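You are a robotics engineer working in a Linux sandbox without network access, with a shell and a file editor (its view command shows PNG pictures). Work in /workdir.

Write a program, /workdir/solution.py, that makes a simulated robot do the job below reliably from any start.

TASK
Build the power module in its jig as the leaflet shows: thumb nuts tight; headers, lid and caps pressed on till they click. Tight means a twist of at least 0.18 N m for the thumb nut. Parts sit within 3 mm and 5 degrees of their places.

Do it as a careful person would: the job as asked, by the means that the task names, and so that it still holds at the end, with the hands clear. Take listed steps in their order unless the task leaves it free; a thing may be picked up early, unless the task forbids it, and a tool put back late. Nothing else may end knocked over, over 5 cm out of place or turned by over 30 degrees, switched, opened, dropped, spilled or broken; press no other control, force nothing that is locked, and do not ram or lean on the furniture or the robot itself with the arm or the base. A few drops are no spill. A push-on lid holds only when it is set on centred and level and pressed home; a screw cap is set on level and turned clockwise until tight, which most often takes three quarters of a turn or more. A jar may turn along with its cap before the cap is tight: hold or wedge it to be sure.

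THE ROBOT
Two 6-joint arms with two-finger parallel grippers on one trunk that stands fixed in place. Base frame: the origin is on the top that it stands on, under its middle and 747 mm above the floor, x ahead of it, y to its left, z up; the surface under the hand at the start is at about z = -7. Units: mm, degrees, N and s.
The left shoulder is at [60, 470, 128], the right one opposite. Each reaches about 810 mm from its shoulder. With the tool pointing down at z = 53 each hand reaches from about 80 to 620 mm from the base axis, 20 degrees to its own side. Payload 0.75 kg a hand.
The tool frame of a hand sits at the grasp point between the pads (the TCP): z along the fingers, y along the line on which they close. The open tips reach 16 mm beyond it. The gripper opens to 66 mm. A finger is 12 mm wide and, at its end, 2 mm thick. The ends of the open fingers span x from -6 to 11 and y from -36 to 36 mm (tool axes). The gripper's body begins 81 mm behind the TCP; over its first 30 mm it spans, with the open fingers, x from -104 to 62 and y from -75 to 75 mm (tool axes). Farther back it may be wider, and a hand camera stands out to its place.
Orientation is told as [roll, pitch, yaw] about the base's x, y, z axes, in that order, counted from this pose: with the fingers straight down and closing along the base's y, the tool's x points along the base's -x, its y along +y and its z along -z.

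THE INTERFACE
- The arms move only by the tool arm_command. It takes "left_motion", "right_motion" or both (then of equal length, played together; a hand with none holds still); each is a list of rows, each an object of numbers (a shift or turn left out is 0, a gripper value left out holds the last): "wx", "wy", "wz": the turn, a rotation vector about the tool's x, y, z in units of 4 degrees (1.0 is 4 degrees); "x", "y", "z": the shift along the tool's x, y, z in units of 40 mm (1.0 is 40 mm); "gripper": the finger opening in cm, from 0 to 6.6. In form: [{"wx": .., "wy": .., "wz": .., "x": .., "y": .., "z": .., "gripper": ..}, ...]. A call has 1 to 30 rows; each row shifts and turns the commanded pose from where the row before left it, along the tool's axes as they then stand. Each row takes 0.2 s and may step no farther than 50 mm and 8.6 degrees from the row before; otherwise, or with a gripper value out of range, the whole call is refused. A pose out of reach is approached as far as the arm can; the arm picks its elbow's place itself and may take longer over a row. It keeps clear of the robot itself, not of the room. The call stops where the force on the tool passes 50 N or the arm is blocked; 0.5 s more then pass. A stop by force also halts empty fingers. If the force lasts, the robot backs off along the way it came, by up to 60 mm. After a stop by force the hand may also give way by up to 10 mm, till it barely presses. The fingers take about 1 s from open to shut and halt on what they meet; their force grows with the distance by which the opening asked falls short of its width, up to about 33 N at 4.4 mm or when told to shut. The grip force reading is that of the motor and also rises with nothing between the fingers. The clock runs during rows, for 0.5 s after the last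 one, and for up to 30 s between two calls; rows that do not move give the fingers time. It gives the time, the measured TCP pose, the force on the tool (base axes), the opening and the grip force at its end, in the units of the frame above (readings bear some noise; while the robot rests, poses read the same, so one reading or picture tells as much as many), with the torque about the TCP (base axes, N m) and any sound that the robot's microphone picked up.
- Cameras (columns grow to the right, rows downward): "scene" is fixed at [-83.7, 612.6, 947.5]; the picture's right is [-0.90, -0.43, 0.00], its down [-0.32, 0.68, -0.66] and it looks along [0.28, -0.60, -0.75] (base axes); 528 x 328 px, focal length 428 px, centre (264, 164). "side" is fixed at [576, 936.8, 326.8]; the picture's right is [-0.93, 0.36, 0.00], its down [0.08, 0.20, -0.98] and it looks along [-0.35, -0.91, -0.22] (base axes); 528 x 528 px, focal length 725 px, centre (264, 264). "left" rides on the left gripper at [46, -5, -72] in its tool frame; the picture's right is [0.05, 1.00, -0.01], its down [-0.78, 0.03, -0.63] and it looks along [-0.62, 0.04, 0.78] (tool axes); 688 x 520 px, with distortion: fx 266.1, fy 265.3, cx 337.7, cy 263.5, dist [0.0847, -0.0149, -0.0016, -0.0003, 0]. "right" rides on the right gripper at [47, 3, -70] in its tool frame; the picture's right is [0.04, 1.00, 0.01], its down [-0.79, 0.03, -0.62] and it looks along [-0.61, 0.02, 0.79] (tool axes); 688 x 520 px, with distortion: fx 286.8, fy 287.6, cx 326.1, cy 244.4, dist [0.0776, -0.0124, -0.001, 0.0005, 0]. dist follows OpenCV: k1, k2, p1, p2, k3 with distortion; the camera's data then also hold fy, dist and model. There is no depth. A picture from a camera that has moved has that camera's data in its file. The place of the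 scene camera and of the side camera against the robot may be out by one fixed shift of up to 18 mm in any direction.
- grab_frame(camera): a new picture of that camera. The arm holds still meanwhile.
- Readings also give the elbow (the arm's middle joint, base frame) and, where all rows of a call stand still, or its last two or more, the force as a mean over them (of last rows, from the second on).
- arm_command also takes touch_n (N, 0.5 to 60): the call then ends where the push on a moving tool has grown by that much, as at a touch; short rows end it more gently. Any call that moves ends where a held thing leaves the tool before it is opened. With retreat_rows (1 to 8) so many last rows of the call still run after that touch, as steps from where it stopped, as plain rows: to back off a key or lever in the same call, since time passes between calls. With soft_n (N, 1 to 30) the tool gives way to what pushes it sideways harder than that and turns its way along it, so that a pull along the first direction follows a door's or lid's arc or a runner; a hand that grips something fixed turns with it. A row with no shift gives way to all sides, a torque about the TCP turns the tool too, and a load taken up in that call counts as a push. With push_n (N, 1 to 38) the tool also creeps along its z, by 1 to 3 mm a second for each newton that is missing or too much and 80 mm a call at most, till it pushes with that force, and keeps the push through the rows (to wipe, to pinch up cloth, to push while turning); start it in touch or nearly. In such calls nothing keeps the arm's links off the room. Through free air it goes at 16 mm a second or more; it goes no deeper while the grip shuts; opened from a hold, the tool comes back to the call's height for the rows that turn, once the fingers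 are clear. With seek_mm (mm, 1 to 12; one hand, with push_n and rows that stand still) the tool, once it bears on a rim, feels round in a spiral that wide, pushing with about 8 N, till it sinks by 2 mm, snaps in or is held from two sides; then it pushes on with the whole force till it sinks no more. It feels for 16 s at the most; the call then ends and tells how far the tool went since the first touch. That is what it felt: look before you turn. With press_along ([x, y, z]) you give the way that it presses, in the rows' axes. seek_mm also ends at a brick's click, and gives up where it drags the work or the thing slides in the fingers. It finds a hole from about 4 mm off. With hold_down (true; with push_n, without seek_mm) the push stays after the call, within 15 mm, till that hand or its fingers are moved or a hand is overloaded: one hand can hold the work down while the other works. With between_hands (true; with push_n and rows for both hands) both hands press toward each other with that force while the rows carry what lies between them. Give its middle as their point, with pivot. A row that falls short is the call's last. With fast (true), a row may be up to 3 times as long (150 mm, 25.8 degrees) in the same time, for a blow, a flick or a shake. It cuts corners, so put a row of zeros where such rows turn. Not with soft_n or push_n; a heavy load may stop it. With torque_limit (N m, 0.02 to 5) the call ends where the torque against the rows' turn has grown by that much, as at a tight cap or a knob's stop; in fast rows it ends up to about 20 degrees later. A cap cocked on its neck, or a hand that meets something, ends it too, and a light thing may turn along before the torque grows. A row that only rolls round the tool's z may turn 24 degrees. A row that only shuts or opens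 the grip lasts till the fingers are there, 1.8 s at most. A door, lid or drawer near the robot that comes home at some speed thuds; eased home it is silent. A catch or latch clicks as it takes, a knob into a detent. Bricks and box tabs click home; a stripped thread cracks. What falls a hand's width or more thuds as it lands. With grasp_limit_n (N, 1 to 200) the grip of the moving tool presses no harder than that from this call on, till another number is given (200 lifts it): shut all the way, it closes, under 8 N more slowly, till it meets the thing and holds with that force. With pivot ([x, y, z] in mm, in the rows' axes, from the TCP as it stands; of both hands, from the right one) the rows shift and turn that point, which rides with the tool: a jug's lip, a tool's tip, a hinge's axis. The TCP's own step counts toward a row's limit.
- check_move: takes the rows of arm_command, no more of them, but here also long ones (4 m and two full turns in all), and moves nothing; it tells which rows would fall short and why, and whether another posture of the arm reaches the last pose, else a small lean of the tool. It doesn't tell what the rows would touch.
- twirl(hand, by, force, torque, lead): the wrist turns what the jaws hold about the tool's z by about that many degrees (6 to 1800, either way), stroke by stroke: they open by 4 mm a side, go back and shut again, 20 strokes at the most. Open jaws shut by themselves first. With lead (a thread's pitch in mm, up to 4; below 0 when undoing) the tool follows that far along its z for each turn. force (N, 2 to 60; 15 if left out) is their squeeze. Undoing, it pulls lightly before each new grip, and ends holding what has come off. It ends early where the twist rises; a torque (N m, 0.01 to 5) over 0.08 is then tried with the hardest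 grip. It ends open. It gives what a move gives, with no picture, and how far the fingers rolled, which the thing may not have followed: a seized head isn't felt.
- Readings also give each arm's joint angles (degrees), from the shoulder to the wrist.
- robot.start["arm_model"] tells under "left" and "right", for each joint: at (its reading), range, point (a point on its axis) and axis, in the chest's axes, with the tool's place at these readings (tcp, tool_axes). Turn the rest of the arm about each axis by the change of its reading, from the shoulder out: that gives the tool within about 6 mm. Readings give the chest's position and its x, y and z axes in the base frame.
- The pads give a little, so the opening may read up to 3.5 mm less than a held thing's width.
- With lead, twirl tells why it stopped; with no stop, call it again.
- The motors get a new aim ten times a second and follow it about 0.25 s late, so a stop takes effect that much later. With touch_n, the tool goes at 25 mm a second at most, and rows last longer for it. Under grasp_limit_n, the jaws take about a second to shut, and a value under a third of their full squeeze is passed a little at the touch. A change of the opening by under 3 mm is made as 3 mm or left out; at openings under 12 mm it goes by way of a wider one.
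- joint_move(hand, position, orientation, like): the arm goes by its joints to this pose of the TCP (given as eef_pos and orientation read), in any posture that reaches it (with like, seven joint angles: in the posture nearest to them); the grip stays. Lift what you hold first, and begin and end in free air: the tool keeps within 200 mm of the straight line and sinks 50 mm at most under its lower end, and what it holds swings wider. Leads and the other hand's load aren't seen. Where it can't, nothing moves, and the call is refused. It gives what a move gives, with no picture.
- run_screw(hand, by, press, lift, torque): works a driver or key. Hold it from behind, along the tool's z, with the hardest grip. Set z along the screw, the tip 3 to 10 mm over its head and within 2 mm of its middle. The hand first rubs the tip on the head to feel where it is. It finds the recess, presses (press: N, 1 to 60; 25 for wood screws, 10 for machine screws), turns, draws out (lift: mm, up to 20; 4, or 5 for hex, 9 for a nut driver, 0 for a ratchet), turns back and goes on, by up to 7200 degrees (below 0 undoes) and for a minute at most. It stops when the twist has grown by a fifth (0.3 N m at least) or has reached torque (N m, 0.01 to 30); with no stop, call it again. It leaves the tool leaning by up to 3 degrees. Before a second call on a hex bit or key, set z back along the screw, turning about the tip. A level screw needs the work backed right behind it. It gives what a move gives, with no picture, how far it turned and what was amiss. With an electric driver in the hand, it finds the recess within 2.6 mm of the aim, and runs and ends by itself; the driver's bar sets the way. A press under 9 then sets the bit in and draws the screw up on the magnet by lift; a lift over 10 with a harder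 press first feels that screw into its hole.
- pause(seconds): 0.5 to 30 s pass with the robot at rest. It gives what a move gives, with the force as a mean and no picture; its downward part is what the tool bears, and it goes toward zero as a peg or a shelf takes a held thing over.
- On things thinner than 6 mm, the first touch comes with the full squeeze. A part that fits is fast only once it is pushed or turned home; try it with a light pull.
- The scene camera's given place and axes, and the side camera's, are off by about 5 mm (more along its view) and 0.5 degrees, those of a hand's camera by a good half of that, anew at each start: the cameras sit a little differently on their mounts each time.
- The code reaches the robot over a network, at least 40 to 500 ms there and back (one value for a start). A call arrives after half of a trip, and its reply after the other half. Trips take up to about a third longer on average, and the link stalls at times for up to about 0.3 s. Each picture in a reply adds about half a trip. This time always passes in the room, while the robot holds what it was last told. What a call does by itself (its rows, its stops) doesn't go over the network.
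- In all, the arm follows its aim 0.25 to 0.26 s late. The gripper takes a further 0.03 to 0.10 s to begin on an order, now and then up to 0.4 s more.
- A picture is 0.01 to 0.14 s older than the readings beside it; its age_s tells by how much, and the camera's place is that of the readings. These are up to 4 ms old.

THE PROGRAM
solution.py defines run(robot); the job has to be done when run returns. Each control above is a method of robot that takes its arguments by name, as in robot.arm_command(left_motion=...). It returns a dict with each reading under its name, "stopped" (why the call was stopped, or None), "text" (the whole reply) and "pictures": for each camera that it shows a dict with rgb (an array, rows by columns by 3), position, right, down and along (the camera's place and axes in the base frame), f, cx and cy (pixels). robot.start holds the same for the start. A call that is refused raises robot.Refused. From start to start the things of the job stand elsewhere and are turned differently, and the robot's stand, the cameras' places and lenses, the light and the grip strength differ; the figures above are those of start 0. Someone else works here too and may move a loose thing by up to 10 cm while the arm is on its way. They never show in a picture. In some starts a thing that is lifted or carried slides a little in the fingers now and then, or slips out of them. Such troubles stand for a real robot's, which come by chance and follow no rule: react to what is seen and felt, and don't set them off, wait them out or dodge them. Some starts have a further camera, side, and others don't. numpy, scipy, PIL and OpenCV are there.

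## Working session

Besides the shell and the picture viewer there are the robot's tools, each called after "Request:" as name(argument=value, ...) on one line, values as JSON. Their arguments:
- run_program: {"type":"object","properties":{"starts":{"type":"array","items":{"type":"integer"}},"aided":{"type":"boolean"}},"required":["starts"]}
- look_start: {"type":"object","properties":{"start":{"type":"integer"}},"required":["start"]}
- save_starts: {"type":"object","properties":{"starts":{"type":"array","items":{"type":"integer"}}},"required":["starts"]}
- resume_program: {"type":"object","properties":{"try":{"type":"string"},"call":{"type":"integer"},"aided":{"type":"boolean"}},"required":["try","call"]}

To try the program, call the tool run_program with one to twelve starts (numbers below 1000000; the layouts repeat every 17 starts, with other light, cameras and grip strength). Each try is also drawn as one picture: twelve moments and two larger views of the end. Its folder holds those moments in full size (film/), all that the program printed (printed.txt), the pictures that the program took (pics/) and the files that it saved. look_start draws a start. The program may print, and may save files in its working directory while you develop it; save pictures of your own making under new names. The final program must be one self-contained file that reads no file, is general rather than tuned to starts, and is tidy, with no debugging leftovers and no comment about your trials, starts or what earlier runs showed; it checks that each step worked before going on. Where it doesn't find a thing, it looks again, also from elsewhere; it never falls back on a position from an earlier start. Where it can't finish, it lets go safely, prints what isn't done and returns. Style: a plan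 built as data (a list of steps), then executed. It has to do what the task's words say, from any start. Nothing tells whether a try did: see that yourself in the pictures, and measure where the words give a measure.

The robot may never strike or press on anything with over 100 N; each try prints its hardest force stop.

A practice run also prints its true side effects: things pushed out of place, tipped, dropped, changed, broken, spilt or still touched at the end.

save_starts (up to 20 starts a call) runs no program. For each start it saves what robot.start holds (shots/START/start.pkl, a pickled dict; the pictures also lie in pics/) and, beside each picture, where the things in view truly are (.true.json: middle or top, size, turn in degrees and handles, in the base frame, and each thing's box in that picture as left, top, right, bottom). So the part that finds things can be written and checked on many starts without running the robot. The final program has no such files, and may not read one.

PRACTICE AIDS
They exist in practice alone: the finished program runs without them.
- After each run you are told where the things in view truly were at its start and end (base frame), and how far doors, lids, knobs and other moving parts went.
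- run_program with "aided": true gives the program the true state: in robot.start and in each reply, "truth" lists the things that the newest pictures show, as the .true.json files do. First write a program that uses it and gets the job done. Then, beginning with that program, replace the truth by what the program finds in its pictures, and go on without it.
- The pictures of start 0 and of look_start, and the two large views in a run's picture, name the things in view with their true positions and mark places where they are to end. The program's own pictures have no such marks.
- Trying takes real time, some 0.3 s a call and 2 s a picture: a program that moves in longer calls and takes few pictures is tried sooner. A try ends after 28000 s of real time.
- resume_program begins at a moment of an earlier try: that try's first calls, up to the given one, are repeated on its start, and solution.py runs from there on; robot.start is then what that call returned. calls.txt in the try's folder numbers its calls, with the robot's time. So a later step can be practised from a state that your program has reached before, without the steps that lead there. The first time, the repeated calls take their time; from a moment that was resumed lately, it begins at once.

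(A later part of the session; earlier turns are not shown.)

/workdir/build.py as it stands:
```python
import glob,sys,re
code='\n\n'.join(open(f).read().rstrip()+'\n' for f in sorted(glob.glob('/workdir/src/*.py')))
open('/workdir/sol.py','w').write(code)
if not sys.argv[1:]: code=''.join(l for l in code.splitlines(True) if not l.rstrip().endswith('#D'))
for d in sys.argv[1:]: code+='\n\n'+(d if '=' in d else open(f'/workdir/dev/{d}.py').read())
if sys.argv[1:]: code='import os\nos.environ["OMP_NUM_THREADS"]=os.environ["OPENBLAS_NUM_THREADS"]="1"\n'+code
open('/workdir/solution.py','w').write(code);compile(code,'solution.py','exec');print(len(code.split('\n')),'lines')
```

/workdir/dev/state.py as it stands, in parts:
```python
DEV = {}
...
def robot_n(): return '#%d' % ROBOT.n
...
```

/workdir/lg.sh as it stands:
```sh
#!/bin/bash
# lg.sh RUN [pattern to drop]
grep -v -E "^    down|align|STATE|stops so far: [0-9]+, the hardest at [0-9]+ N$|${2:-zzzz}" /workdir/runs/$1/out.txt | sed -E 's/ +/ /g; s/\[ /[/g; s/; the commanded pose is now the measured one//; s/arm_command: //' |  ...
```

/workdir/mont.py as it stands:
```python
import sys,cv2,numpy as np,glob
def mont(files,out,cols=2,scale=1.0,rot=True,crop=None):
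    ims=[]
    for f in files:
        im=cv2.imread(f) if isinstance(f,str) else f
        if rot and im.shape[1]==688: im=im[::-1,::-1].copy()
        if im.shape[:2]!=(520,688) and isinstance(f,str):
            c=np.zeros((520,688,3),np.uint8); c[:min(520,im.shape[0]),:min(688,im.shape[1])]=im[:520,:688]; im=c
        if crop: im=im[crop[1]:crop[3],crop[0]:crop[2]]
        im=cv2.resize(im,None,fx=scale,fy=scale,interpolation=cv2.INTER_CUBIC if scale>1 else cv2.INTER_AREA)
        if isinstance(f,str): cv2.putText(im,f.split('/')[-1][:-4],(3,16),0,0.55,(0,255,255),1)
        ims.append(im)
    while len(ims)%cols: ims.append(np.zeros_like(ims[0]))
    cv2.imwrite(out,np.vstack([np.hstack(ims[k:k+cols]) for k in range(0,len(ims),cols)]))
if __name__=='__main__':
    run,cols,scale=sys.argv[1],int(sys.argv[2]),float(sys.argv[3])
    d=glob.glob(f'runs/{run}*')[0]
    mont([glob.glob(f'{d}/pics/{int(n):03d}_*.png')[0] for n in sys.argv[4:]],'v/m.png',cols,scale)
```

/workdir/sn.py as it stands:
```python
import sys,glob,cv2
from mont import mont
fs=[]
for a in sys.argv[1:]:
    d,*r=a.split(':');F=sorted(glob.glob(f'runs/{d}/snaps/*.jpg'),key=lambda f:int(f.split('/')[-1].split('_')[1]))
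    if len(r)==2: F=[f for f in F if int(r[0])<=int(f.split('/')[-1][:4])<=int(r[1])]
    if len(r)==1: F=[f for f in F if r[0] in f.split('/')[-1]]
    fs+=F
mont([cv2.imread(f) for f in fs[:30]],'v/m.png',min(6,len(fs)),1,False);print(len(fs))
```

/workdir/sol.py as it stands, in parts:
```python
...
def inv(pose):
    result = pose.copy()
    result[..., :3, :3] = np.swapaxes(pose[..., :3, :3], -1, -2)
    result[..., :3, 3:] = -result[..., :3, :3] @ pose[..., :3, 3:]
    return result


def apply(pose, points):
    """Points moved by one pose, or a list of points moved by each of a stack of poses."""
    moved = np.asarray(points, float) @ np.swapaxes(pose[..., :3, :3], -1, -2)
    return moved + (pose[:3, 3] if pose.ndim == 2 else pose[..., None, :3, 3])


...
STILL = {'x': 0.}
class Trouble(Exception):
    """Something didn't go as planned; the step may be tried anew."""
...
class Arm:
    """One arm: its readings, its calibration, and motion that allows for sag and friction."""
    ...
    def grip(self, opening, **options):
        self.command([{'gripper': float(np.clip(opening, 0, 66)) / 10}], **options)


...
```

```bash
cd /workdir && ./lg.sh 028_start58; python3 sn.py 028_start58:110:175
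```

```text
== 0 set in the plate (0, 0, 0)
 inspect plate #94 0.93 2 [0.71 -0.07 -0.1 -1.18 -0.31 -0.15]
 grasp left 4.1 True leans [1, 0] [215.01 333.62 9.29] [285.99 63.57 17.37]
 last look #96 0.98 [1.45 0.08 -0.56 -0.78 -0.26 0.06]
 gripped #103 50.4 of 50.7 32.3 [0.56 -0.43 1.69 0.09 0.01 -0.02]
 #105 stopped in row 6 (left hand): the held thing left the tool
set in the plate: the left arm stopped: stopped in row 6 (left hand): the held thing left the tool
RES #105 set in the plate the left arm stopped: stopped in row 6 (left hand): the held thing left the tool; the comm
 spot warm [255.55 242.75 4.26] plate 0.99
 inspect plate #115 0.97 2 [-0.14 -0.11 0.49 -0.53 0.13 -0.05]
 drag #122 [-30. 0. 0.] [0.83 -1.13 1.59] [7.9, -1.3, 19.0]
 drag #123 [-30. 0. 0.] [-5. -1.86 1.69] [7.2, -2.1, 19.0]
 drag #124 [-30. 0. 0.] [-10.72 -2.17 1.6 ] [7.6, -3.0, 18.0]
 drag #125 [-30. 0. 0.] [-16.98 -2.78 1.7 ] [6.9, -3.5, 17.4]
 drag #126 [-30. 0. 0.] [-23.99 -2.35 2.07] [5.4, -2.2, 16.4]
 drag #127 [-30. 0. 0.] [-29.23 -2.76 2.08] [7.4, -4.0, 17.6]
set in the plate: there was no way to take the plate where it lay
RES #129 set in the plate there was no way to take the plate where it lay
 inspect plate #135 0.96 2 [1.04 0.19 0.03 0.49 0.06 -0.06]
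 grasp left 6.9 True leans [9, 15] [226.71 242.69 4.58] [285.99 63.57 17.37]
 last look #137 0.98 [0.75 0.04 -0.88 -0.28 -0.21 -0.06]
 gripped #142 50.4 of 50.7 33.0 [-0.21 0.92 1.64 -0.1 -0.29 -0.21]
 in hand #145 0.95 80 [0.07 0.02 0. ] [0.11 -0.55 0.1 ]
 at #150 [-0.17 -0.18 16.58 -0.2 0.03 0.04] [1.5, 0.4, 0.7] -0.5
 at #151 [-0.19 0.34 11.49 -0.11 0.02 0.15] [1.2, 0.2, 1.3] -0.6
 at #152 [-0.27 0.25 6.79 -0.13 0.01 0.27] [0.9, -0.2, 0.5] -0.3
 at #153 [-0.29 0.01 5.89 -0.12 0. 0.38] [-0.8, 2.6, 8.4] 3.8
 at #155 [-0.14 0.36 0.63 0.22 -0.19 0.01] [0.5, 0.6, 0.8] wiggled
 seat plate #163 0.92 254 [-0.16 -0.05 -0.01 0.1 0.08 -0.03]
== 1 set in the housing (0, 0, 4)
 inspect housing #167 0.07 2 [3.31 -0.05 8.24 0.18 -2.32 -1.07]
 spot white [350.3 276.7 4.26] housing 0.38
set in the housing: the housing is not where it was
RES #167 set in the housing the housing is not where it was
 spot white [329.63 270.36 4.26] housing 0.98
 inspect housing #177 0.97 2 [0.07 -0.34 0.11 0.13 0.02 -0. ]
 grasp left 4.1 True leans [7, 0] [329.46 281.09 13.21] [285.99 63.57 21.14]
 last look #180 0.97 [0.2 0.11 0.05 -0.08 -0. -0.03]
 gripped #185 50.2 of 50.9 22.4 [-0.08 -0.87 0.79 -0.15 0.01 -0.2 ]
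 in hand #188 0.94 228 [-0.15 0.09 -0.09] [-0.17 -0.28 0.23]
 at #197 [0.54 -0.23 14.63 0.27 -0.14 -0.11] [2.4, -0.5, 3.6] 0.7
 at #198 [-0.24 -0.47 8.22 0.27 0.07 0.01] [1.2, -1.6, 3.0] -0.7
 at #199 [-0.05 -0.57 3.73 0.28 0.07 -0.06] [0.4, -0.7, 3.3] -0.2
 at #200 [0.29 -0.29 0.24 0.29 0.08 -0.04] [1.9, -0.8, 6.3] 1.3
 seat housing #208 0.97 552 [0.21 -0.34 -0.02 -0.01 -0.08 -0.04]
RES done #210 338.9 cpu 4
10
```

View /workdir/v/m.png

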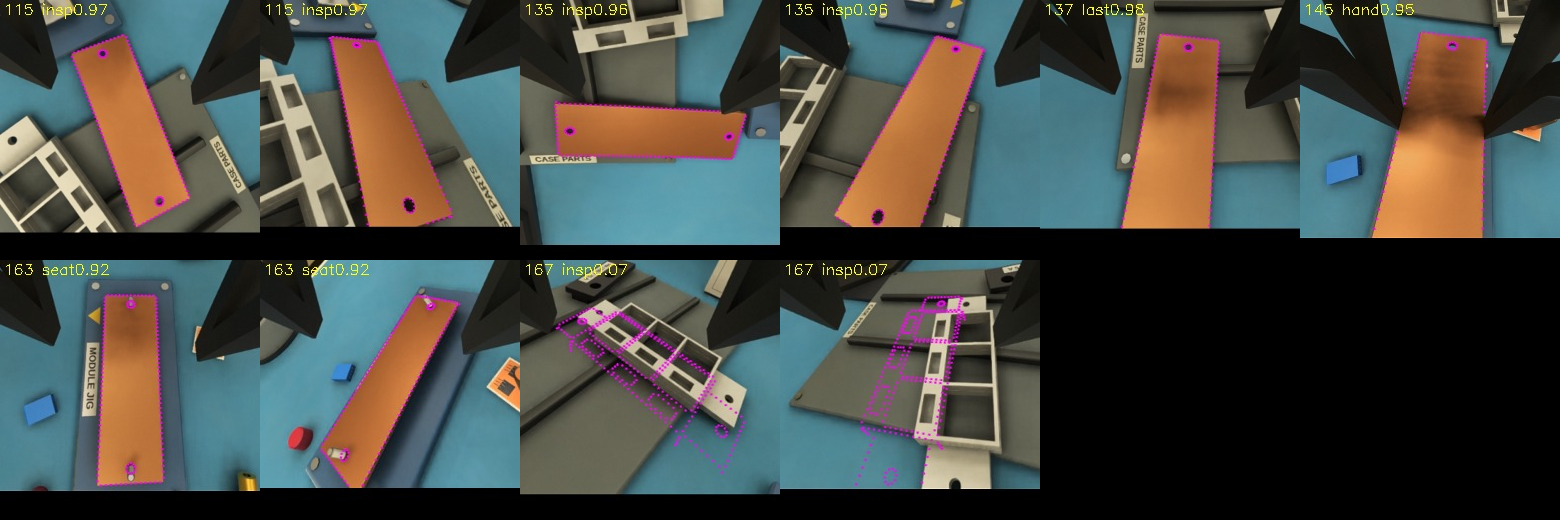

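```bash
cd /workdir && cat > dev/drop.py <<'EOF'
_rng = np.random.default_rng(int(os.getcwd().split('start')[-1].split('_')[0]) if 'start' in os.getcwd() else 0)
_pick, _command, _jump, _release = pick, Arm.command, Arm.jump, release
def pick(bench, grasp, pictures):
    DEV['bench'] = bench
    DEV['fuse'] = int(_rng.integers(5, 36) if _rng.random() < .8 else _rng.integers(36, 70)) if _rng.random() < DEV.get('p', .4) else 10 ** 6
    _pick(bench, grasp, pictures)
def _let_go(arm, row):
    DEV['fuse'] = 10 ** 6; g = DEV['bench'].held
    _command(arm, [{**r, 'gripper': min(g.width + 5, 66) / 10} for r in row] + [STILL])
    arm.grip(0); arm.aim = arm.resting_aim
    print('  DROP', robot_n(), g.part.name, apply(arm.tool @ g.hold, g.part.shape.middle), apply(inv(DEV['bench'].fixtures['jig'].place) @ arm.tool @ g.hold, g.part.shape.middle))
    raise Trouble('let go')
def _cmd(self, rows, **options):
    if 'bench' in DEV and DEV['bench'].held:
        if DEV['fuse'] < len(rows):
            k = max(DEV['fuse'], 0); DEV['fuse'] = 10 ** 6
            if k: _command(self, rows[:k])
            _let_go(self, rows[k:k + 3])
        DEV['fuse'] -= len(rows)
    return _command(self, rows, **options)
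def _jmp(self, aim):
    if 'bench' in DEV and DEV['bench'].held:
        DEV['fuse'] -= 4
        if DEV['fuse'] < 0: _let_go(self, [STILL] * 3)
    return _jump(self, aim)
Arm.command, Arm.jump = _cmd, _jmp
_print = print
def print(*a, **k):
    if a and a[0] == 'RES' and str(a[1]).startswith('#'): a = ('res',) + a[1:]
    _print(*a, **k)
EOF
python3 build.py log state main drop "DEV.update(tries=9)"
```

```text
2227 lines
```

Request:
run_program(starts=[1,2,3,4,5,6,8,9,10,12,13,14])

```text
start 1: the program ran to its end; ended at 1469 s after 894 calls; force stops 0; side effects: none; picture: runs/029_start1/film.png
truly, at the start (base frame, mm): copper base plate middle [166.0, 255.0, 8.0], turned -83.0 degrees; module housing middle [294.0, 347.0, 8.0], turned -144.0 degrees; chip substrate middle [378.0, -434.0, 11.0], turned -148.0 degrees; chip substrate middle [204.0, -156.0, 11.0], turned 16.0 degrees; chip substrate middle [546.0, -314.0, 11.0], turned -78.0 degrees; thumb nut middle [339.0, -60.0, 6.0], turned 117.0 degrees; thumb nut middle [68.0, -174.0, 6.0], turned 81.0 degrees; blue signal header middle [427.0, -44.0, -4.0], turned 68.0 degrees; green signal header middle [431.0, -440.0, -4.0], turned 52.0 degrees; yellow signal header middle [220.0, -257.0, 2.0], turned -107.0 degrees; module lid middle [391.0, 71.0, 0.0], turned -174.0 degrees; terminal cap middle [465.0, -309.0, 0.0], turned 158.0 degrees; terminal cap middle [354.0, -251.0, 6.0], turned -26.0 degrees; terminal cap middle [31.0, -296.0, 0.0], turned 52.0 degrees; leaflet middle [567.0, 5.0, 125.0], turned -88.0 degrees
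truly, at the end (base frame, mm): copper base plate middle [229.0, -15.0, 19.0], turned -87.0 degrees; module housing middle [229.0, -16.0, 29.0], turned -87.0 degrees; chip substrate middle [236.0, -50.0, 40.0], turned -87.0 degrees; chip substrate middle [234.0, 19.0, 40.0], turned -87.0 degrees; chip substrate middle [236.0, -16.0, 40.0], turned -87.0 degrees; thumb nut middle [226.0, 56.0, 45.0], turned -112.0 degrees; thumb nut middle [232.0, -87.0, 45.0], turned 104.0 degrees; blue signal header middle [427.0, -44.0, -4.0], turned 68.0 degrees; green signal header middle [429.0, -442.0, -4.0], turned 54.0 degrees; yellow signal header middle [231.0, -325.0, 2.0], turned -109.0 degrees; module lid middle [391.0, 71.0, 0.0], turned -174.0 degrees; terminal cap middle [465.0, -309.0, 0.0], turned 158.0 degrees; terminal cap middle [354.0, -251.0, 6.0], turned -26.0 degrees; terminal cap middle [31.0, -296.0, 0.0], turned 52.0 degrees
RES bgy missing [] scale 0.997
RES gave up at 8 no substrate was found

start 2: the program ran to its end; ended at 444 s after 258 calls; force stops 0; side effects: none; picture: runs/029_start2/film.png
truly, at the start (base frame, mm): copper base plate middle [204.0, 302.0, 13.0], turned -59.0 degrees; module housing middle [325.0, 399.0, 16.0], turned 126.0 degrees; chip substrate middle [414.0, -22.0, 16.0], turned -87.0 degrees; chip substrate middle [547.0, -179.0, 16.0], turned 105.0 degrees; chip substrate middle [465.0, -180.0, 22.0], turned -23.0 degrees; thumb nut middle [326.0, -198.0, 17.0], turned -81.0 degrees; thumb nut middle [169.0, -34.0, 11.0], turned -98.0 degrees; blue signal header middle [444.0, -84.0, 6.0], turned 31.0 degrees; green signal header middle [170.0, 42.0, 1.0], turned 96.0 degrees; yellow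 signal header middle [557.0, -254.0, 1.0], turned 0.0 degrees; module lid middle [367.0, 114.0, 5.0], turned 57.0 degrees; terminal cap middle [358.0, 24.0, 5.0], turned -130.0 degrees; terminal cap middle [149.0, -230.0, 5.0], turned 113.0 degrees; terminal cap middle [475.0, -330.0, 5.0], turned 106.0 degrees; leaflet middle [551.0, 116.0, 130.0], turned -78.0 degrees
truly, at the end (base frame, mm): copper base plate middle [337.0, 81.0, -1.0], turned -79.0 degrees; module housing middle [325.0, 399.0, 16.0], turned 126.0 degrees; chip substrate middle [414.0, -22.0, 16.0], turned -87.0 degrees; chip substrate middle [547.0, -179.0, 16.0], turned 105.0 degrees; chip substrate middle [465.0, -180.0, 22.0], turned -23.0 degrees; thumb nut middle [326.0, -198.0, 17.0], turned -81.0 degrees; thumb nut middle [169.0, -34.0, 11.0], turned -98.0 degrees; blue signal header middle [444.0, -84.0, 6.0], turned 31.0 degrees; green signal header middle [170.0, 42.0, 1.0], turned 96.0 degrees; yellow signal header middle [557.0, -254.0, 1.0], turned 0.0 degrees; module lid middle [392.0, 120.0, 5.0], turned 78.0 degrees; terminal cap middle [385.0, 33.0, 5.0], turned -141.0 degrees; terminal cap middle [149.0, -230.0, 5.0], turned 113.0 degrees; terminal cap middle [475.0, -330.0, 5.0], turned 106.0 degrees; leaflet middle [551.0, 116.0, 130.0], turned -78.0 degrees
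RES bgy missing [] scale 0.997
RES gave up at 0 "set in the plate" went wrong time and again

start 3: the program ran to its end; ended at 1534 s after 1134 calls; force stops 0; side effects: none; picture: runs/029_start3/film.png
truly, at the start (base frame, mm): copper base plate middle [196.0, 255.0, 11.0], turned -101.0 degrees; module housing middle [320.0, -9.0, 10.0], turned -77.0 degrees; chip substrate middle [254.0, -418.0, 13.0], turned -142.0 degrees; chip substrate middle [437.0, -267.0, 18.0], turned -34.0 degrees; chip substrate middle [217.0, -249.0, 19.0], turned 105.0 degrees; thumb nut middle [409.0, -53.0, 8.0], turned 37.0 degrees; thumb nut middle [325.0, -360.0, 14.0], turned 2.0 degrees; blue signal header middle [137.0, -251.0, -1.0], turned 52.0 degrees; green signal header middle [389.0, -445.0, -1.0], turned -108.0 degrees; yellow signal header middle [292.0, -177.0, 4.0], turned 22.0 degrees; module lid middle [341.0, 230.0, 10.0], turned -129.0 degrees; terminal cap middle [417.0, -354.0, 8.0], turned 72.0 degrees; terminal cap middle [28.0, -281.0, 2.0], turned -152.0 degrees; terminal cap middle [58.0, -89.0, 2.0], turned 160.0 degrees
truly, at the end (base frame, mm): copper base plate middle [256.0, -12.0, 21.0], turned -89.0 degrees; module housing middle [256.0, -13.0, 31.0], turned -88.0 degrees; chip substrate middle [263.0, -46.0, 41.0], turned -89.0 degrees; chip substrate middle [262.0, -12.0, 41.0], turned -88.0 degrees; chip substrate middle [262.0, 21.0, 41.0], turned -88.0 degrees; thumb nut middle [254.0, 57.0, 46.0], turned -158.0 degrees; thumb nut middle [257.0, -83.0, 46.0], turned -176.0 degrees; blue signal header middle [235.0, 20.0, 44.0], turned 91.0 degrees; green signal header middle [236.0, -13.0, 44.0],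 turned -88.0 degrees; yellow signal header middle [237.0, -47.0, 44.0], turned 92.0 degrees; module lid middle [262.0, -12.0, 51.0], turned -89.0 degrees; terminal cap middle [417.0, -354.0, 8.0], turned 72.0 degrees; terminal cap middle [28.0, -281.0, 2.0], turned -152.0 degrees; terminal cap middle [58.0, -89.0, 2.0], turned 160.0 degrees; leaflet middle [593.0, -58.0, 128.0], turned -90.0 degrees
RES bgy missing [] scale 0.975
RES gave up at 15 "set in the lid" went wrong time and again

start 4: the program ran to its end; ended at 2038 s after 1220 calls; force stops 0; side effects: none; picture: runs/029_start4/film.png
truly, at the start (base frame, mm): copper base plate middle [102.0, 271.0, 15.0], turned -87.0 degrees; module housing middle [229.0, 348.0, 19.0], turned -170.0 degrees; chip substrate middle [339.0, -22.0, 16.0], turned 151.0 degrees; chip substrate middle [517.0, -250.0, 16.0], turned 173.0 degrees; chip substrate middle [346.0, -332.0, 22.0], turned 9.0 degrees; thumb nut middle [85.0, -280.0, 12.0], turned 73.0 degrees; thumb nut middle [313.0, -432.0, 12.0], turned -101.0 degrees; blue signal header middle [120.0, -63.0, 3.0], turned -102.0 degrees; green signal header middle [54.0, -152.0, 3.0], turned -108.0 degrees; yellow signal header middle [196.0, -177.0, 8.0], turned -148.0 degrees; module lid middle [287.0, 81.0, 11.0], turned -154.0 degrees; terminal cap middle [465.0, -267.0, 6.0], turned 157.0 degrees; terminal cap middle [326.0, -142.0, 12.0], turned -61.0 degrees; terminal cap middle [468.0, -209.0, 6.0], turned 134.0 degrees; leaflet middle [482.0, 98.0, 132.0], turned -79.0 degrees
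truly, at the end (base frame, mm): copper base plate middle [207.0, 16.0, 24.0], turned -77.0 degrees; module housing middle [207.0, 16.0, 34.0], turned -77.0 degrees; chip substrate middle [206.0, 49.0, 44.0], turned -77.0 degrees; chip substrate middle [221.0, -15.0, 44.0], turned -77.0 degrees; chip substrate middle [213.0, 17.0, 44.0], turned -77.0 degrees; thumb nut middle [192.0, 82.0, 48.0], turned -97.0 degrees; thumb nut middle [223.0, -50.0, 48.0], turned 150.0 degrees; blue signal header middle [181.0, 43.0, 46.0], turned -77.0 degrees; green signal header middle [189.0, 11.0, 46.0], turned 103.0 degrees; yellow signal header middle [196.0, -20.0, 46.0], turned 105.0 degrees; module lid middle [213.0, 17.0, 42.0], turned -77.0 degrees; terminal cap middle [220.0, 19.0, 58.0], turned -19.0 degrees; terminal cap middle [214.0, 50.0, 58.0], turned -55.0 degrees; terminal cap middle [209.0, 33.0, 56.0], turned 104.0 degrees; leaflet middle [482.0, 98.0, 132.0], turned -79.0 degrees
RES bgy missing [] scale 0.942
RES gave up at 21 no cap was found

start 5: the program ran to its end; ended at 1662 s after 1127 calls; force stops 0; side effects: none; picture: runs/029_start5/film.png
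truly, at the start (base frame, mm): copper base plate middle [153.0, 259.0, 14.0], turned -79.0 degrees; module housing middle [266.0, 357.0, 12.0], turned 10.0 degrees; chip substrate middle [446.0, -242.0, 22.0], turned -97.0 degrees; chip substrate middle [213.0, -151.0, 16.0], turned -168.0 degrees; chip substrate middle [456.0, -385.0, 16.0], turned 132.0 degrees; thumb nut middle [311.0, -292.0, 17.0], turned 18.0 degrees; thumb nut middle [357.0, -449.0, 11.0], turned 97.0 degrees; blue signal header middle [182.0, -405.0, 2.0], turned 121.0 degrees; yellow signal header middle [500.0, -218.0, 7.0], turned 67.0 degrees; green signal header middle [221.0, -90.0, 2.0], turned 21.0 degrees; module lid middle [269.0, 125.0, 5.0], turned -165.0 degrees; terminal cap middle [365.0, -8.0, 5.0], turned 79.0 degrees; terminal cap middle [433.0, 38.0, 5.0], turned 34.0 degrees; terminal cap middle [426.0, -11.0, 5.0], turned 50.0 degrees; leaflet middle [588.0, 68.0, 131.0], turned -79.0 degrees
truly, at the end (base frame, mm): copper base plate middle [269.0, -14.0, 25.0], turned -75.0 degrees; module housing middle [269.0, -13.0, 34.0], turned -75.0 degrees; chip substrate middle [275.0, -11.0, 45.0], turned -76.0 degrees; chip substrate middle [267.0, 21.0, 45.0], turned -75.0 degrees; chip substrate middle [284.0, -44.0, 45.0], turned -75.0 degrees; thumb nut middle [251.0, 55.0, 50.0], turned -47.0 degrees; thumb nut middle [287.0, -82.0, 50.0], turned 165.0 degrees; blue signal header middle [241.0, 15.0, 47.0], turned 105.0 degrees; yellow signal header middle [249.0, -18.0, 47.0], turned 105.0 degrees; green signal header middle [258.0, -51.0, 47.0], turned -75.0 degrees; module lid middle [276.0, -11.0, 52.0], turned -75.0 degrees; terminal cap middle [365.0,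 -8.0, 5.0], turned 79.0 degrees; terminal cap middle [433.0, 38.0, 5.0], turned 34.0 degrees; terminal cap middle [426.0, -11.0, 5.0], turned 50.0 degrees; leaflet middle [588.0, 68.0, 131.0], turned -79.0 degrees
RES byg missing [] scale 0.984
RES gave up at 15 "set in the lid" went wrong time and again

start 6: the program ran to its end; ended at 1811 s after 1291 calls; force stops 0; side effects: none; picture: runs/029_start6/film.png
truly, at the start (base frame, mm): copper base plate middle [235.0, 263.0, 9.0], turned -84.0 degrees; module housing middle [398.0, 97.0, 0.0], turned -133.0 degrees; chip substrate middle [273.0, -333.0, 16.0], turned 147.0 degrees; chip substrate middle [142.0, -331.0, 10.0], turned 158.0 degrees; chip substrate middle [561.0, -256.0, 10.0], turned -43.0 degrees; thumb nut middle [505.0, -250.0, 5.0], turned 12.0 degrees; thumb nut middle [373.0, -148.0, 11.0], turned 105.0 degrees; blue signal header middle [422.0, -432.0, -3.0], turned -96.0 degrees; green signal header middle [431.0, -389.0, -3.0], turned -18.0 degrees; yellow signal header middle [138.0, -150.0, -3.0], turned -61.0 degrees; module lid middle [316.0, 267.0, 7.0], turned 110.0 degrees; terminal cap middle [148.0, -45.0, 0.0], turned -67.0 degrees; terminal cap middle [394.0, -73.0, 0.0], turned -25.0 degrees; terminal cap middle [392.0, -255.0, 5.0], turned 12.0 degrees; leaflet middle [598.0, 23.0, 126.0], turned -84.0 degrees
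truly, at the end (base frame, mm): copper base plate middle [277.0, 16.0, 18.0], turned -86.0 degrees; module housing middle [277.0, 17.0, 27.0], turned -86.0 degrees; chip substrate middle [281.0, 49.0, 37.0], turned -86.0 degrees; chip substrate middle [284.0, 18.0, 37.0], turned -86.0 degrees; chip substrate middle [286.0, -15.0, 37.0], turned -86.0 degrees; thumb nut middle [282.0, -51.0, 42.0], turned 124.0 degrees; thumb nut middle [272.0, 83.0, 42.0], turned 176.0 degrees; blue signal header middle [256.0, 47.0, 40.0], turned 96.0 degrees; green signal header middle [258.0, 15.0, 40.0], turned 95.0 degrees; yellow signal header middle [261.0, -17.0, 40.0], turned 94.0 degrees; module lid middle [283.0, 17.0, 35.0], turned -85.0 degrees; terminal cap middle [291.0, 18.0, 51.0], turned -7.0 degrees; terminal cap middle [288.0, 50.0, 51.0], turned 49.0 degrees; terminal cap middle [293.0, -14.0, 51.0], turned 81.0 degrees
RES bgy missing [] scale 0.932
RES done #1291 1811.3 cpu 83

start 8: the program ran to its end; ended at 320 s after 197 calls; force stops 0; side effects: none; picture: runs/029_start8/film.png
truly, at the start (base frame, mm): copper base plate middle [287.0, 339.0, 15.0], turned -96.0 degrees; module housing middle [448.0, 405.0, 15.0], turned -53.0 degrees; chip substrate middle [367.0, -36.0, 17.0], turned 70.0 degrees; chip substrate middle [292.0, -307.0, 23.0], turned -90.0 degrees; chip substrate middle [536.0, -197.0, 17.0], turned 9.0 degrees; thumb nut middle [384.0, -226.0, 18.0], turned 46.0 degrees; thumb nut middle [374.0, 68.0, 12.0], turned 98.0 degrees; green signal header middle [255.0, -382.0, 3.0], turned -138.0 degrees; yellow signal header middle [145.0, -227.0, 3.0], turned 119.0 degrees; module lid middle [258.0, 183.0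, 14.0], turned 82.0 degrees; terminal cap middle [370.0, 15.0, 6.0], turned 51.0 degrees; terminal cap middle [437.0, -41.0, 6.0], turned 153.0 degrees; terminal cap middle [167.0, 30.0, 6.0], turned -145.0 degrees; leaflet middle [594.0, 76.0, 131.0], turned -95.0 degrees
truly, at the end (base frame, mm): copper base plate middle [347.0, 55.0, 8.0], turned -96.0 degrees; module housing middle [448.0, 405.0, 15.0], turned -53.0 degrees; chip substrate middle [411.0, -91.0, 17.0], turned 73.0 degrees; chip substrate middle [292.0, -307.0, 23.0], turned -90.0 degrees; chip substrate middle [536.0, -197.0, 17.0], turned 9.0 degrees; thumb nut middle [384.0, -226.0, 18.0], turned 46.0 degrees; thumb nut middle [436.0, 73.0, 12.0], turned -170.0 degrees; yellow signal header middle [145.0, -227.0, 3.0], turned 119.0 degrees; module lid middle [258.0, 183.0, 14.0], turned 82.0 degrees; terminal cap middle [378.0, 14.0, 6.0], turned 53.0 degrees; terminal cap middle [437.0, -41.0, 6.0], turned 153.0 degrees; terminal cap middle [167.0, 30.0, 6.0], turned -145.0 degrees; leaflet middle [594.0, 76.0, 131.0], turned -95.0 degrees
RES bgy missing [] scale 0.983
RES gave up at 0 "set in the plate" went wrong time and again

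start 9: the program ran to its end; ended at 1347 s after 1007 calls; force stops 0; side effects: wj substrate2 is still touched; picture: runs/029_start9/film.png
truly, at the start (base frame, mm): copper base plate middle [191.0, 296.0, 7.0], turned -69.0 degrees; module housing middle [416.0, -7.0, -1.0], turned -107.0 degrees; chip substrate middle [329.0, -297.0, 15.0], turned -171.0 degrees; chip substrate middle [260.0, -196.0, 15.0], turned -36.0 degrees; chip substrate middle [325.0, -232.0, 15.0], turned 62.0 degrees; thumb nut middle [407.0, 121.0, 4.0], turned 49.0 degrees; thumb nut middle [248.0, -332.0, 10.0], turned 72.0 degrees; blue signal header middle [477.0, -108.0, -5.0], turned -3.0 degrees; green signal header middle [519.0, -179.0, -5.0], turned 163.0 degrees; yellow signal header middle [136.0, -244.0, -5.0], turned -32.0 degrees; module lid middle [116.0, 88.0, -1.0], turned 153.0 degrees; terminal cap middle [213.0, -190.0, 0.0], turned -76.0 degrees; terminal cap middle [411.0, -284.0, 4.0], turned -22.0 degrees; terminal cap middle [445.0, -320.0, 4.0], turned -21.0 degrees
truly, at the end (base frame, mm): copper base plate middle [274.0, 24.0, 17.0], turned -83.0 degrees; module housing middle [274.0, 24.0, 27.0], turned -83.0 degrees; chip substrate middle [329.0, -297.0, 15.0], turned -171.0 degrees; chip substrate middle [276.0, 57.0, 37.0], turned -83.0 degrees; chip substrate middle [280.0, 46.0, 72.0], turned -87.0 degrees; thumb nut middle [266.0, 92.0, 41.0], turned -57.0 degrees; thumb nut middle [282.0, -44.0, 41.0], turned -134.0 degrees; blue signal header middle [477.0, -108.0, -5.0], turned -3.0 degrees; green signal header middle [519.0, -179.0, -5.0], turned 163.0 degrees; yellow signal header middle [136.0, -244.0,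 -5.0], turned -32.0 degrees; module lid middle [116.0, 88.0, -1.0], turned 153.0 degrees; terminal cap middle [213.0, -190.0, 0.0], turned -76.0 degrees; terminal cap middle [411.0, -284.0, 4.0], turned -22.0 degrees; terminal cap middle [445.0, -320.0, 4.0], turned -21.0 degrees; leaflet middle [579.0, 111.0, 124.0], turned -82.0 degrees
RES bgy missing [] scale 0.953
RES gave up at 6 "set in the substrate" went wrong time and again

start 10: the program ran to its end; ended at 1062 s after 623 calls; force stops 0; side effects: none; picture: runs/029_start10/film.png
truly, at the start (base frame, mm): copper base plate middle [321.0, 318.0, 13.0], turned -96.0 degrees; module housing middle [233.0, 277.0, 9.0], turned -98.0 degrees; chip substrate middle [391.0, -228.0, 19.0], turned -50.0 degrees; chip substrate middle [122.0, -13.0, 14.0], turned 34.0 degrees; chip substrate middle [228.0, -373.0, 14.0], turned 26.0 degrees; thumb nut middle [230.0, -200.0, 15.0], turned -86.0 degrees; thumb nut middle [531.0, -304.0, 9.0], turned 150.0 degrees; blue signal header middle [473.0, -76.0, 0.0], turned -118.0 degrees; green signal header middle [358.0, -372.0, 0.0], turned -105.0 degrees; yellow signal header middle [231.0, -142.0, 6.0], turned 25.0 degrees; module lid middle [415.0, 58.0, 4.0], turned 61.0 degrees; terminal cap middle [153.0, -117.0, 3.0], turned 177.0 degrees; terminal cap middle [414.0, -63.0, 3.0], turned 132.0 degrees; terminal cap middle [525.0, -255.0, 3.0], turned -15.0 degrees; leaflet middle [623.0, 15.0, 129.0], turned -100.0 degrees
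truly, at the end (base frame, mm): copper base plate middle [286.0, 54.0, 22.0], turned 81.0 degrees; module housing middle [286.0, 54.0, 31.0], turned -99.0 degrees; chip substrate middle [391.0, -228.0, 19.0], turned -50.0 degrees; chip substrate middle [258.0, 191.0, 6.0], turned 109.0 degrees; chip substrate middle [228.0, -373.0, 14.0], turned 26.0 degrees; thumb nut middle [296.0, 120.0, 45.0], turned 17.0 degrees; thumb nut middle [276.0, -12.0, 45.0], turned -60.0 degrees; blue signal header middle [473.0, -76.0, 0.0], turned -118.0 degrees; green signal header middle [358.0, -372.0, 0.0], turned -105.0 degrees; yellow signal header middle [230.0, -139.0, 6.0], turned 21.0 degrees; module lid middle [415.0, 58.0, 4.0], turned 61.0 degrees; terminal cap middle [153.0, -117.0, 3.0], turned 177.0 degrees; terminal cap middle [414.0, -63.0, 3.0], turned 132.0 degrees; terminal cap middle [525.0, -255.0, 3.0], turned -15.0 degrees; leaflet middle [623.0, 15.0, 129.0], turned -100.0 degrees
RES bgy missing [] scale 0.926
RES gave up at 6 "set in the substrate" went wrong time and again

start 12: the program ran to its end; ended at 360 s after 219 calls; force stops 0; side effects: none; picture: runs/029_start12/film.png
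truly, at the start (base frame, mm): copper base plate middle [220.0, 260.0, 9.0], turned -75.0 degrees; module housing middle [280.0, 131.0, 5.0], turned -173.0 degrees; chip substrate middle [233.0, -414.0, 12.0], turned -22.0 degrees; chip substrate middle [413.0, -6.0, 12.0], turned -39.0 degrees; chip substrate middle [389.0, -290.0, 17.0], turned 21.0 degrees; thumb nut middle [522.0, -412.0, 6.0], turned 114.0 degrees; thumb nut middle [297.0, -405.0, 6.0], turned 62.0 degrees; blue signal header middle [208.0, -55.0, -3.0], turned -61.0 degrees; green signal header middle [282.0, -317.0, 3.0], turned -138.0 degrees; yellow signal header middle [482.0, -18.0, -3.0], turned -174.0 degrees; module lid middle [449.0, 340.0, 4.0], turned -40.0 degrees; terminal cap middle [476.0, 39.0, 0.0], turned 23.0 degrees; terminal cap middle [213.0, -1.0, 0.0], turned -13.0 degrees; terminal cap middle [379.0, -240.0, 6.0], turned 22.0 degrees; leaflet middle [611.0, 1.0, 126.0], turned -81.0 degrees
truly, at the end (base frame, mm): copper base plate middle [282.0, -18.0, 22.0], turned -80.0 degrees; module housing middle [280.0, 131.0, 5.0], turned -173.0 degrees; chip substrate middle [233.0, -414.0, 12.0], turned -22.0 degrees; chip substrate middle [413.0, -6.0, 12.0], turned -39.0 degrees; chip substrate middle [389.0, -290.0, 17.0], turned 21.0 degrees; thumb nut middle [522.0, -412.0, 6.0], turned 114.0 degrees; thumb nut middle [297.0, -405.0, 6.0], turned 62.0 degrees; blue signal header middle [208.0, -55.0, -3.0], turned -61.0 degrees; green signal header middle [282.0, -317.0, 3.0], turned -138.0 degrees; yellow signal header middle [482.0, -18.0, -3.0], turned -174.0 degrees; module lid middle [449.0, 340.0, 4.0], turned -40.0 degrees; terminal cap middle [476.0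, 39.0, 0.0], turned 23.0 degrees; terminal cap middle [213.0, -1.0, 0.0], turned -13.0 degrees; terminal cap middle [379.0, -240.0, 6.0], turned 22.0 degrees; leaflet middle [611.0, 1.0, 126.0], turned -81.0 degrees
RES bgy missing [] scale 0.988
RES gave up at 0 "set in the plate" went wrong time and again

start 13: the program ran to its end; ended at 757 s after 506 calls; force stops 0; side effects: none; picture: runs/029_start13/film.png
truly, at the start (base frame, mm): copper base plate middle [247.0, 354.0, 11.0], turned -101.0 degrees; module housing middle [332.0, 164.0, 6.0], turned -102.0 degrees; chip substrate middle [198.0, -124.0, 19.0], turned -35.0 degrees; chip substrate middle [271.0, -315.0, 17.0], turned -72.0 degrees; chip substrate middle [54.0, -162.0, 13.0], turned 85.0 degrees; thumb nut middle [404.0, 19.0, 8.0], turned -108.0 degrees; thumb nut middle [217.0, -213.0, 14.0], turned -57.0 degrees; blue signal header middle [370.0, -287.0, 5.0], turned -47.0 degrees; green signal header middle [340.0, -166.0, 5.0], turned 73.0 degrees; yellow signal header middle [347.0, -92.0, 5.0], turned 152.0 degrees; module lid middle [402.0, 419.0, 7.0], turned 71.0 degrees; terminal cap middle [162.0, -159.0, 8.0], turned 176.0 degrees; terminal cap middle [440.0, -181.0, 2.0], turned -119.0 degrees; terminal cap middle [106.0, -110.0, 2.0], turned 5.0 degrees; leaflet middle [572.0, 56.0, 128.0], turned -90.0 degrees
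truly, at the end (base frame, mm): copper base plate middle [241.0, 80.0, 22.0], turned -93.0 degrees; module housing middle [241.0, 80.0, 32.0], turned -93.0 degrees; chip substrate middle [198.0, -124.0, 19.0], turned -35.0 degrees; chip substrate middle [271.0, -315.0, 17.0], turned -72.0 degrees; chip substrate middle [54.0, -162.0, 13.0], turned 85.0 degrees; thumb nut middle [245.0, 152.0, 47.0], turned -79.0 degrees; thumb nut middle [220.0, 22.0, 47.0], turned -85.0 degrees; blue signal header middle [370.0, -287.0, 5.0], turned -47.0 degrees; green signal header middle [340.0, -166.0, 5.0], turned 73.0 degrees; yellow signal header middle [347.0, -92.0, 5.0], turned 152.0 degrees; module lid middle [402.0, 419.0, 7.0], turned 71.0 degrees; terminal cap middle [162.0, -159.0, 8.0], turned 176.0 degrees; terminal cap middle [440.0, -181.0, 2.0], turned -119.0 degrees; terminal cap middle [106.0, -110.0, 2.0], turned 5.0 degrees
RES bgy missing [] scale 0.997
RES gave up at 4 no nut was found

start 14: the program ran to its end; ended at 367 s after 193 calls; force stops 0; side effects: none; picture: runs/029_start14/film.png
truly, at the start (base frame, mm): copper base plate middle [308.0, 360.0, 15.0], turned -98.0 degrees; module housing middle [448.0, 369.0, 21.0], turned 151.0 degrees; chip substrate middle [225.0, 93.0, 17.0], turned -23.0 degrees; chip substrate middle [242.0, -73.0, 23.0], turned 103.0 degrees; chip substrate middle [530.0, -246.0, 17.0], turned -60.0 degrees; thumb nut middle [335.0, -153.0, 18.0], turned 105.0 degrees; thumb nut middle [118.0, -125.0, 12.0], turned -66.0 degrees; blue signal header middle [351.0, -104.0, 9.0], turned -125.0 degrees; green signal header middle [490.0, 83.0, 3.0], turned 33.0 degrees; yellow signal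 header middle [228.0, -365.0, 3.0], turned 92.0 degrees; module lid middle [407.0, 155.0, 8.0], turned -56.0 degrees; terminal cap middle [331.0, -276.0, 12.0], turned 99.0 degrees; terminal cap middle [200.0, -96.0, 12.0], turned -95.0 degrees; terminal cap middle [196.0, -143.0, 12.0], turned 149.0 degrees; leaflet middle [633.0, 103.0, 132.0], turned -95.0 degrees
truly, at the end (base frame, mm): copper base plate middle [297.0, 89.0, 26.0], turned -98.0 degrees; module housing middle [355.0, 250.0, 13.0], turned -151.0 degrees; chip substrate middle [225.0, 93.0, 17.0], turned -23.0 degrees; chip substrate middle [242.0, -73.0, 23.0], turned 103.0 degrees; chip substrate middle [530.0, -246.0, 17.0], turned -60.0 degrees; thumb nut middle [335.0, -153.0, 18.0], turned 105.0 degrees; thumb nut middle [118.0, -125.0, 12.0], turned -66.0 degrees; blue signal header middle [351.0, -104.0, 9.0], turned -125.0 degrees; green signal header middle [490.0, 83.0, 3.0], turned 33.0 degrees; yellow signal header middle [228.0, -365.0, 3.0], turned 92.0 degrees; module lid middle [407.0, 155.0, 8.0], turned -57.0 degrees; terminal cap middle [331.0, -276.0, 12.0], turned 99.0 degrees; terminal cap middle [200.0, -96.0, 12.0], turned -95.0 degrees; terminal cap middle [196.0, -143.0, 12.0], turned 149.0 degrees; leaflet middle [633.0, 103.0, 132.0], turned -95.0 degrees
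RES bgy missing [] scale 0.993
RES gave up at 1 "set in the housing" went wrong time and again
```

```bash
cd /workdir && for s in 1 2 3 4 5 6 8 9 10 12 13 14; do echo "--- $s"; grep -E "DROP|^res|RES gave" runs/029_start$s/out.txt | grep -v "let go" | sed -E 's/ +/ /g; s/set in the [a-z]+( header)? //; s/\.[0-9]+//g' | cut -c1-110 | tail -14; done; cat runs/029_*/out.txt | grep -c DROP
```

```text
--- 1
 DROP #175 nut [228 57 57 ] [-71 -0 65]
 DROP #545 substrate [ 408 -106 69 ] [100 170 77]
 DROP #602 substrate [ 398 -297 63] [290 151 71]
 DROP #654 substrate [180 -4 93] [-12 -51 101]
res #669 the substrate is not where it was
 DROP #690 substrate [196 43 104] [-59 -33 112]
res #714 there was no way to take the substrate where it lay
res #720 the substrate is not where it was
 DROP #739 substrate [239 -48 55] [34 5 63]
RES gave up at 8 no substrate was found
--- 2
 DROP #110 plate [251 33 64] [ 2 -0 67]
 DROP #148 plate [252 40 67] [-4 1 70]
res #173 there was no way to take the plate where it lay
res #193 there was no way to take the plate where it lay
res #199 the plate is not where it was
res #218 there was no way to take the plate where it lay
res #238 there was no way to take the plate where it lay
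res #258 there was no way to take the plate where it lay
RES gave up at 0 "set in the plate" went wrong time and again
--- 3
 DROP #499 nut [ 308 -339 46 ] [326 50 51]
 DROP #522 nut [ 249 -302 52] [288 -7 57]
 DROP #786 blue header [ 250 -220 43] [206 -6 48]
 DROP #814 blue header [233 19 52] [-33 -19 57]
 DROP #897 green header [ 392 -406 48] [394 133 53]
 DROP #1048 lid [265 -14 83] [ 0 11 88]
res #1074 the lid is not where it was
res #1084 the lid is not where it was
res #1094 the lid is not where it was
res #1104 the lid is not where it was
res #1114 the lid is not where it was
res #1124 the lid is not where it was
res #1134 the lid is not where it was
RES gave up at 15 "set in the lid" went wrong time and again
--- 4
 DROP #198 nut [200 21 97] [-5 -4 98]
 DROP #364 nut [223 -45 69] [65 1 70]
res #383 the nut is not where it was
 DROP #703 green header [ 374 -147 44] [201 124 45]
 DROP #831 yellow header [194 -19 71 ] [ 33 -19 73]
 DROP #976 cap [219 23 89] [-2 13 91]
RES gave up at 21 no cap was found
--- 5
 DROP #746 yellow header [ 187 -204 40] [ 162 -125 42 ]
 DROP #849 green header [ 323 -202 7] [195 6 9]
 DROP #876 green header [ 300 -275 35] [259 -34 37]
 DROP #899 green header [ 308 -104 108] [ 96 16 110]
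 DROP #949 green header [ 255 -154 50] [131 -47 52]
 DROP #1046 lid [278 -11 78] [-0 11 80]
res #1072 the lid is not where it was
res #1077 the lid is not where it was
res #1087 the lid is not where it was
res #1097 the lid is not where it was
res #1107 the lid is not where it was
res #1117 the lid is not where it was
res #1127 the lid is not where it was
RES gave up at 15 "set in the lid" went wrong time and again
--- 6
 DROP #144 housing [275 17 43] [ 0 -0 50]
 DROP #604 substrate [260 -17 101] [ 34 -18 109]
 DROP #633 substrate [280 18 51 ] [-0 4 59]
res #645 a pose is out of the left arm's reach
 DROP #749 blue header [ 301 -267 39] [286 1 46]
 DROP #850 green header [ 298 -274 20 ] [292 -1 28]
 DROP #979 yellow header [259 -16 48. ] [ 32 -19 55]
res #1058 the left arm stopped: stopped in row 5 (left hand): the held thing left the tool; the comm
 DROP #1080 lid [309 199 56] [-178 48 64]
--- 8
 DROP #112 plate [294 62 65] [ 3 4 67]
res #122 the plate is not where it was
res #141 there was no way to take the plate where it lay
res #147 the plate is not where it was
res #166 there was no way to take the plate where it lay
res #172 the plate is not where it was
res #191 there was no way to take the plate where it lay
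res #197 the plate is not where it was
RES gave up at 0 "set in the plate" went wrong time and again
--- 9
 DROP #150 housing [272 25 44] [-1 0 53]
 DROP #501 substrate [272 56 60] [-32 4 69]
res #584 the substrate does not go into its seat
 DROP #628 substrate [ 332 -149 63] [179 40 72]
res #708 the substrate does not go into its seat
 DROP #778 substrate [273 55 55] [-31 5 64]
 DROP #826 substrate [273 58 59 ] [-35 5 68]
res #907 the substrate has swung round in the fingers
res #1007 the substrate does not go into its seat
RES gave up at 6 "set in the substrate" went wrong time and again
--- 10
 DROP #151 housing [281 55 41] [-0 -0 44]
res #218 the right arm stopped: stopped in row 5 (right hand): the held thing left the tool; the co
res #382 the right arm stopped: stopped in row 6 (right hand): the held thing left the tool; the co
 DROP #563 substrate [240 162 84] [-99 -57 88]
res #573 the substrate is not where it was
res #583 the substrate is not where it was
res #602 there was no way to take the substrate where it lay
res #608 the substrate is not where it was
res #613 the substrate is not where it was
res #618 the substrate is not where it was
res #623 the substrate is not where it was
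RES gave up at 6 "set in the substrate" went wrong time and again
--- 12
 DROP #114 plate [308 -19 63] [ 3 2 70]
res #129 the plate is not where it was
res #144 the plate is not where it was
res #159 the plate is not where it was
res #174 the plate is not where it was
res #189 the plate is not where it was
res #204 the plate is not where it was
res #219 the plate is not where it was
RES gave up at 0 "set in the plate" went wrong time and again
--- 13
res #170 the nut is not where it was
 DROP #352 nut [236 13 69] [69. -2 74]
RES gave up at 4 no nut was found
--- 14
 DROP #138 housing [359 133 83] [-53 53 84]
res #148 the housing is not where it was
res #163 the housing is not where it was
res #173 the housing is not where it was
res #178 the housing is not where it was
res #183 the housing is not where it was
res #188 the housing is not where it was
res #193 the housing is not where it was
RES gave up at 1 "set in the housing" went wrong time and again
50
```

```bash
cd /workdir && cat sn.py; python3 sn.py 029_start3:1049:1075 029_start12:115:130 029_start14:139:174 029_start10:564:610; ./lg.sh 029_start3 | sed -n '/DROP #1048/,/#1084/p'; ./lg.sh 029_start12 | sed -n '/DROP #114/,/#144/p'; ./lg.sh 029_start14 | sed -n '/DROP #138/,/#178/p'; ./lg.sh 029_start10 | sed -n '/DROP #563/,/#613/p'
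```

```text
import sys,glob,cv2
from mont import mont
fs=[]
for a in sys.argv[1:]:
    d,*r=a.split(':');F=sorted(glob.glob(f'runs/{d}/snaps/*.jpg'),key=lambda f:int(f.split('/')[-1].split('_')[1]))
    if len(r)==2: F=[f for f in F if int(r[0])<=int(f.split('/')[-1][:4])<=int(r[1])]
    if len(r)==1: F=[f for f in F if r[0] in f.split('/')[-1]]
    fs+=F
mont([cv2.imread(f) for f in fs[:30]],'v/m.png',min(6,len(fs)),1,False);print(len(fs))
18
 DROP #1048 lid [265.38 -14.78 83.48] [0.99 11.45 88.56]
set in the lid: let go
res #1048 set in the lid let go
 spot white [244.67 -12.09 4.92] lid 0.62
 spot white [217.12 -9.69 4.92] lid 0.46
 inspect lid #1074 0.39 2 [-0.16 -9.43 -4.62 -13.37 1.7 -2.05]
set in the lid: the lid is not where it was
res #1074 set in the lid the lid is not where it was
 spot white [214.83 -12.77 4.92] lid 0.59
 spot white [231.09 5.46 4.92] lid 0.36
 inspect lid #1084 0.0 0 [0. 0. 0. 0. 0. 0.]
 DROP #114 plate [308.48 -19.85 63.56] [3.57 2.23 70.57]
set in the plate: let go
res #114 set in the plate let go
 spot warm [282.45 -1.88 2.99] plate 0.5
 spot warm [212.42 -0.76 2.99] cap 0.39
 spot warm [213.4 0.3 2.99] cap 0.39
 inspect plate #129 0.4 2 [-0.02 -2.08 8.57 -3.41 1.18 0.37]
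 spot warm [211.7 -1.11 2.99] cap 0.38
 spot warm [212.97 -0.38 2.99] cap 0.38
set in the plate: the plate is not where it was
res #129 set in the plate the plate is not where it was
 spot warm [212.07 -1.24 2.99] cap 0.37
 spot warm [213.99 -0.49 2.99] cap 0.37
 spot warm [289.55 -13.05 2.99] plate 0.67
 inspect plate #144 0.45 2 [0.85 -2.89 -4.21 -0.75 0.07 0.06]
 DROP #138 housing [359.88 133.21 83.09] [-53.18 53.51 84.54]
set in the housing: let go
res #138 set in the housing let go
 spot white [359.09 248.49 8.55] housing 0.49
 spot white [374.93 252.55 8.55] housing 0.49
 inspect housing #148 0.48 2 [-0.49 -0.31 0.23 -0.43 -0.35 -0.05]
set in the housing: the housing is not where it was
res #148 set in the housing the housing is not where it was
 spot white [375.92 248.91 8.55] housing 0.36
 spot white [352.83 239.33 8.55] housing 0.42
 spot white [370.67 248.11 8.55] housing 0.45
 inspect housing #163 0.46 2 [0.09 0.04 -0.02 0.77 0.31 -0.08]
 spot white [336.43 230.24 8.55] housing 0.36
set in the housing: the housing is not where it was
res #163 set in the housing the housing is not where it was
 spot white [344.96 235.49 8.55] housing 0.49
 spot white [362.07 243.88 8.55] housing 0.49
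 inspect housing #173 0.51 2 [0.17 0.29 0.27 0.65 0.14 -0.07]
 spot white [357.86 241.96 8.55] housing 0.51
 spot white [332.85 235.09 8.55] housing 0.4
set in the housing: the housing is not where it was
res #173 set in the housing the housing is not where it was
 inspect housing #178 0.5 2 [-0.31 0.29 -0.07 0.09 -0.06 0.05]
 DROP #563 substrate [240.27 162.69 84.86] [-99.62 -57.51 88.34]
set in the substrate: let go
res #563 set in the substrate let go
 spot warm [232.99 184.49 6.52] substrate 0.63
 inspect substrate #573 0.49 2 [-1.12 0.67 -0.48 -0.17 0.66 2.66]
 spot warm [233.14 183.86 6.52] substrate 0.41
set in the substrate: the substrate is not where it was
res #573 set in the substrate the substrate is not where it was
 spot warm [233.23 183.65 6.52] substrate 0.75
 inspect substrate #583 0.38 2 [-0.11 -0.64 -0.12 -1.13 0.28 -0.79]
 spot warm [232.28 186.05 6.52] substrate 0.53
set in the substrate: the substrate is not where it was
res #583 set in the substrate the substrate is not where it was
 inspect substrate #588 0.58 2 [0.63 0.14 0.28 0.3 -0.75 -0.24]
 drag #595 [27.72 11.48 0. ] [-1. 1.43 0.09] [-5.2, 3.2, 17.3]
 drag #596 [27.72 11.48 0. ] [3.79 2.81 0.18] [-4.3, 3.2, 17.4]
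 drag #597 [27.72 11.48 0. ] [9.59 4.89 0.28] [-4.5, 2.6, 19.2]
 drag #598 [27.72 11.48 0. ] [15. 7.37 0.17] [-4.5, 3.0, 18.1]
 drag #599 [27.72 11.48 0. ] [20.94 9.44 0.06] [-4.9, 2.6, 17.2]
 drag #600 [27.72 11.48 0. ] [26.65 11.45 0.19] [-4.7, 3.2, 18.2]
set in the substrate: there was no way to take the substrate where it lay
res #602 set in the substrate there was no way to take the substrate where it lay
 inspect substrate #608 0.49 2 [0.09 0.95 1.03 -0.03 -0.25 -0.03]
 spot warm [259.96 196.04 6.52] substrate 0.47
set in the substrate: the substrate is not where it was
res #608 set in the substrate the substrate is not where it was
 inspect substrate #613 0.49 2 [0.02 0.61 -0. -0.03 0.19 -0.09]
```

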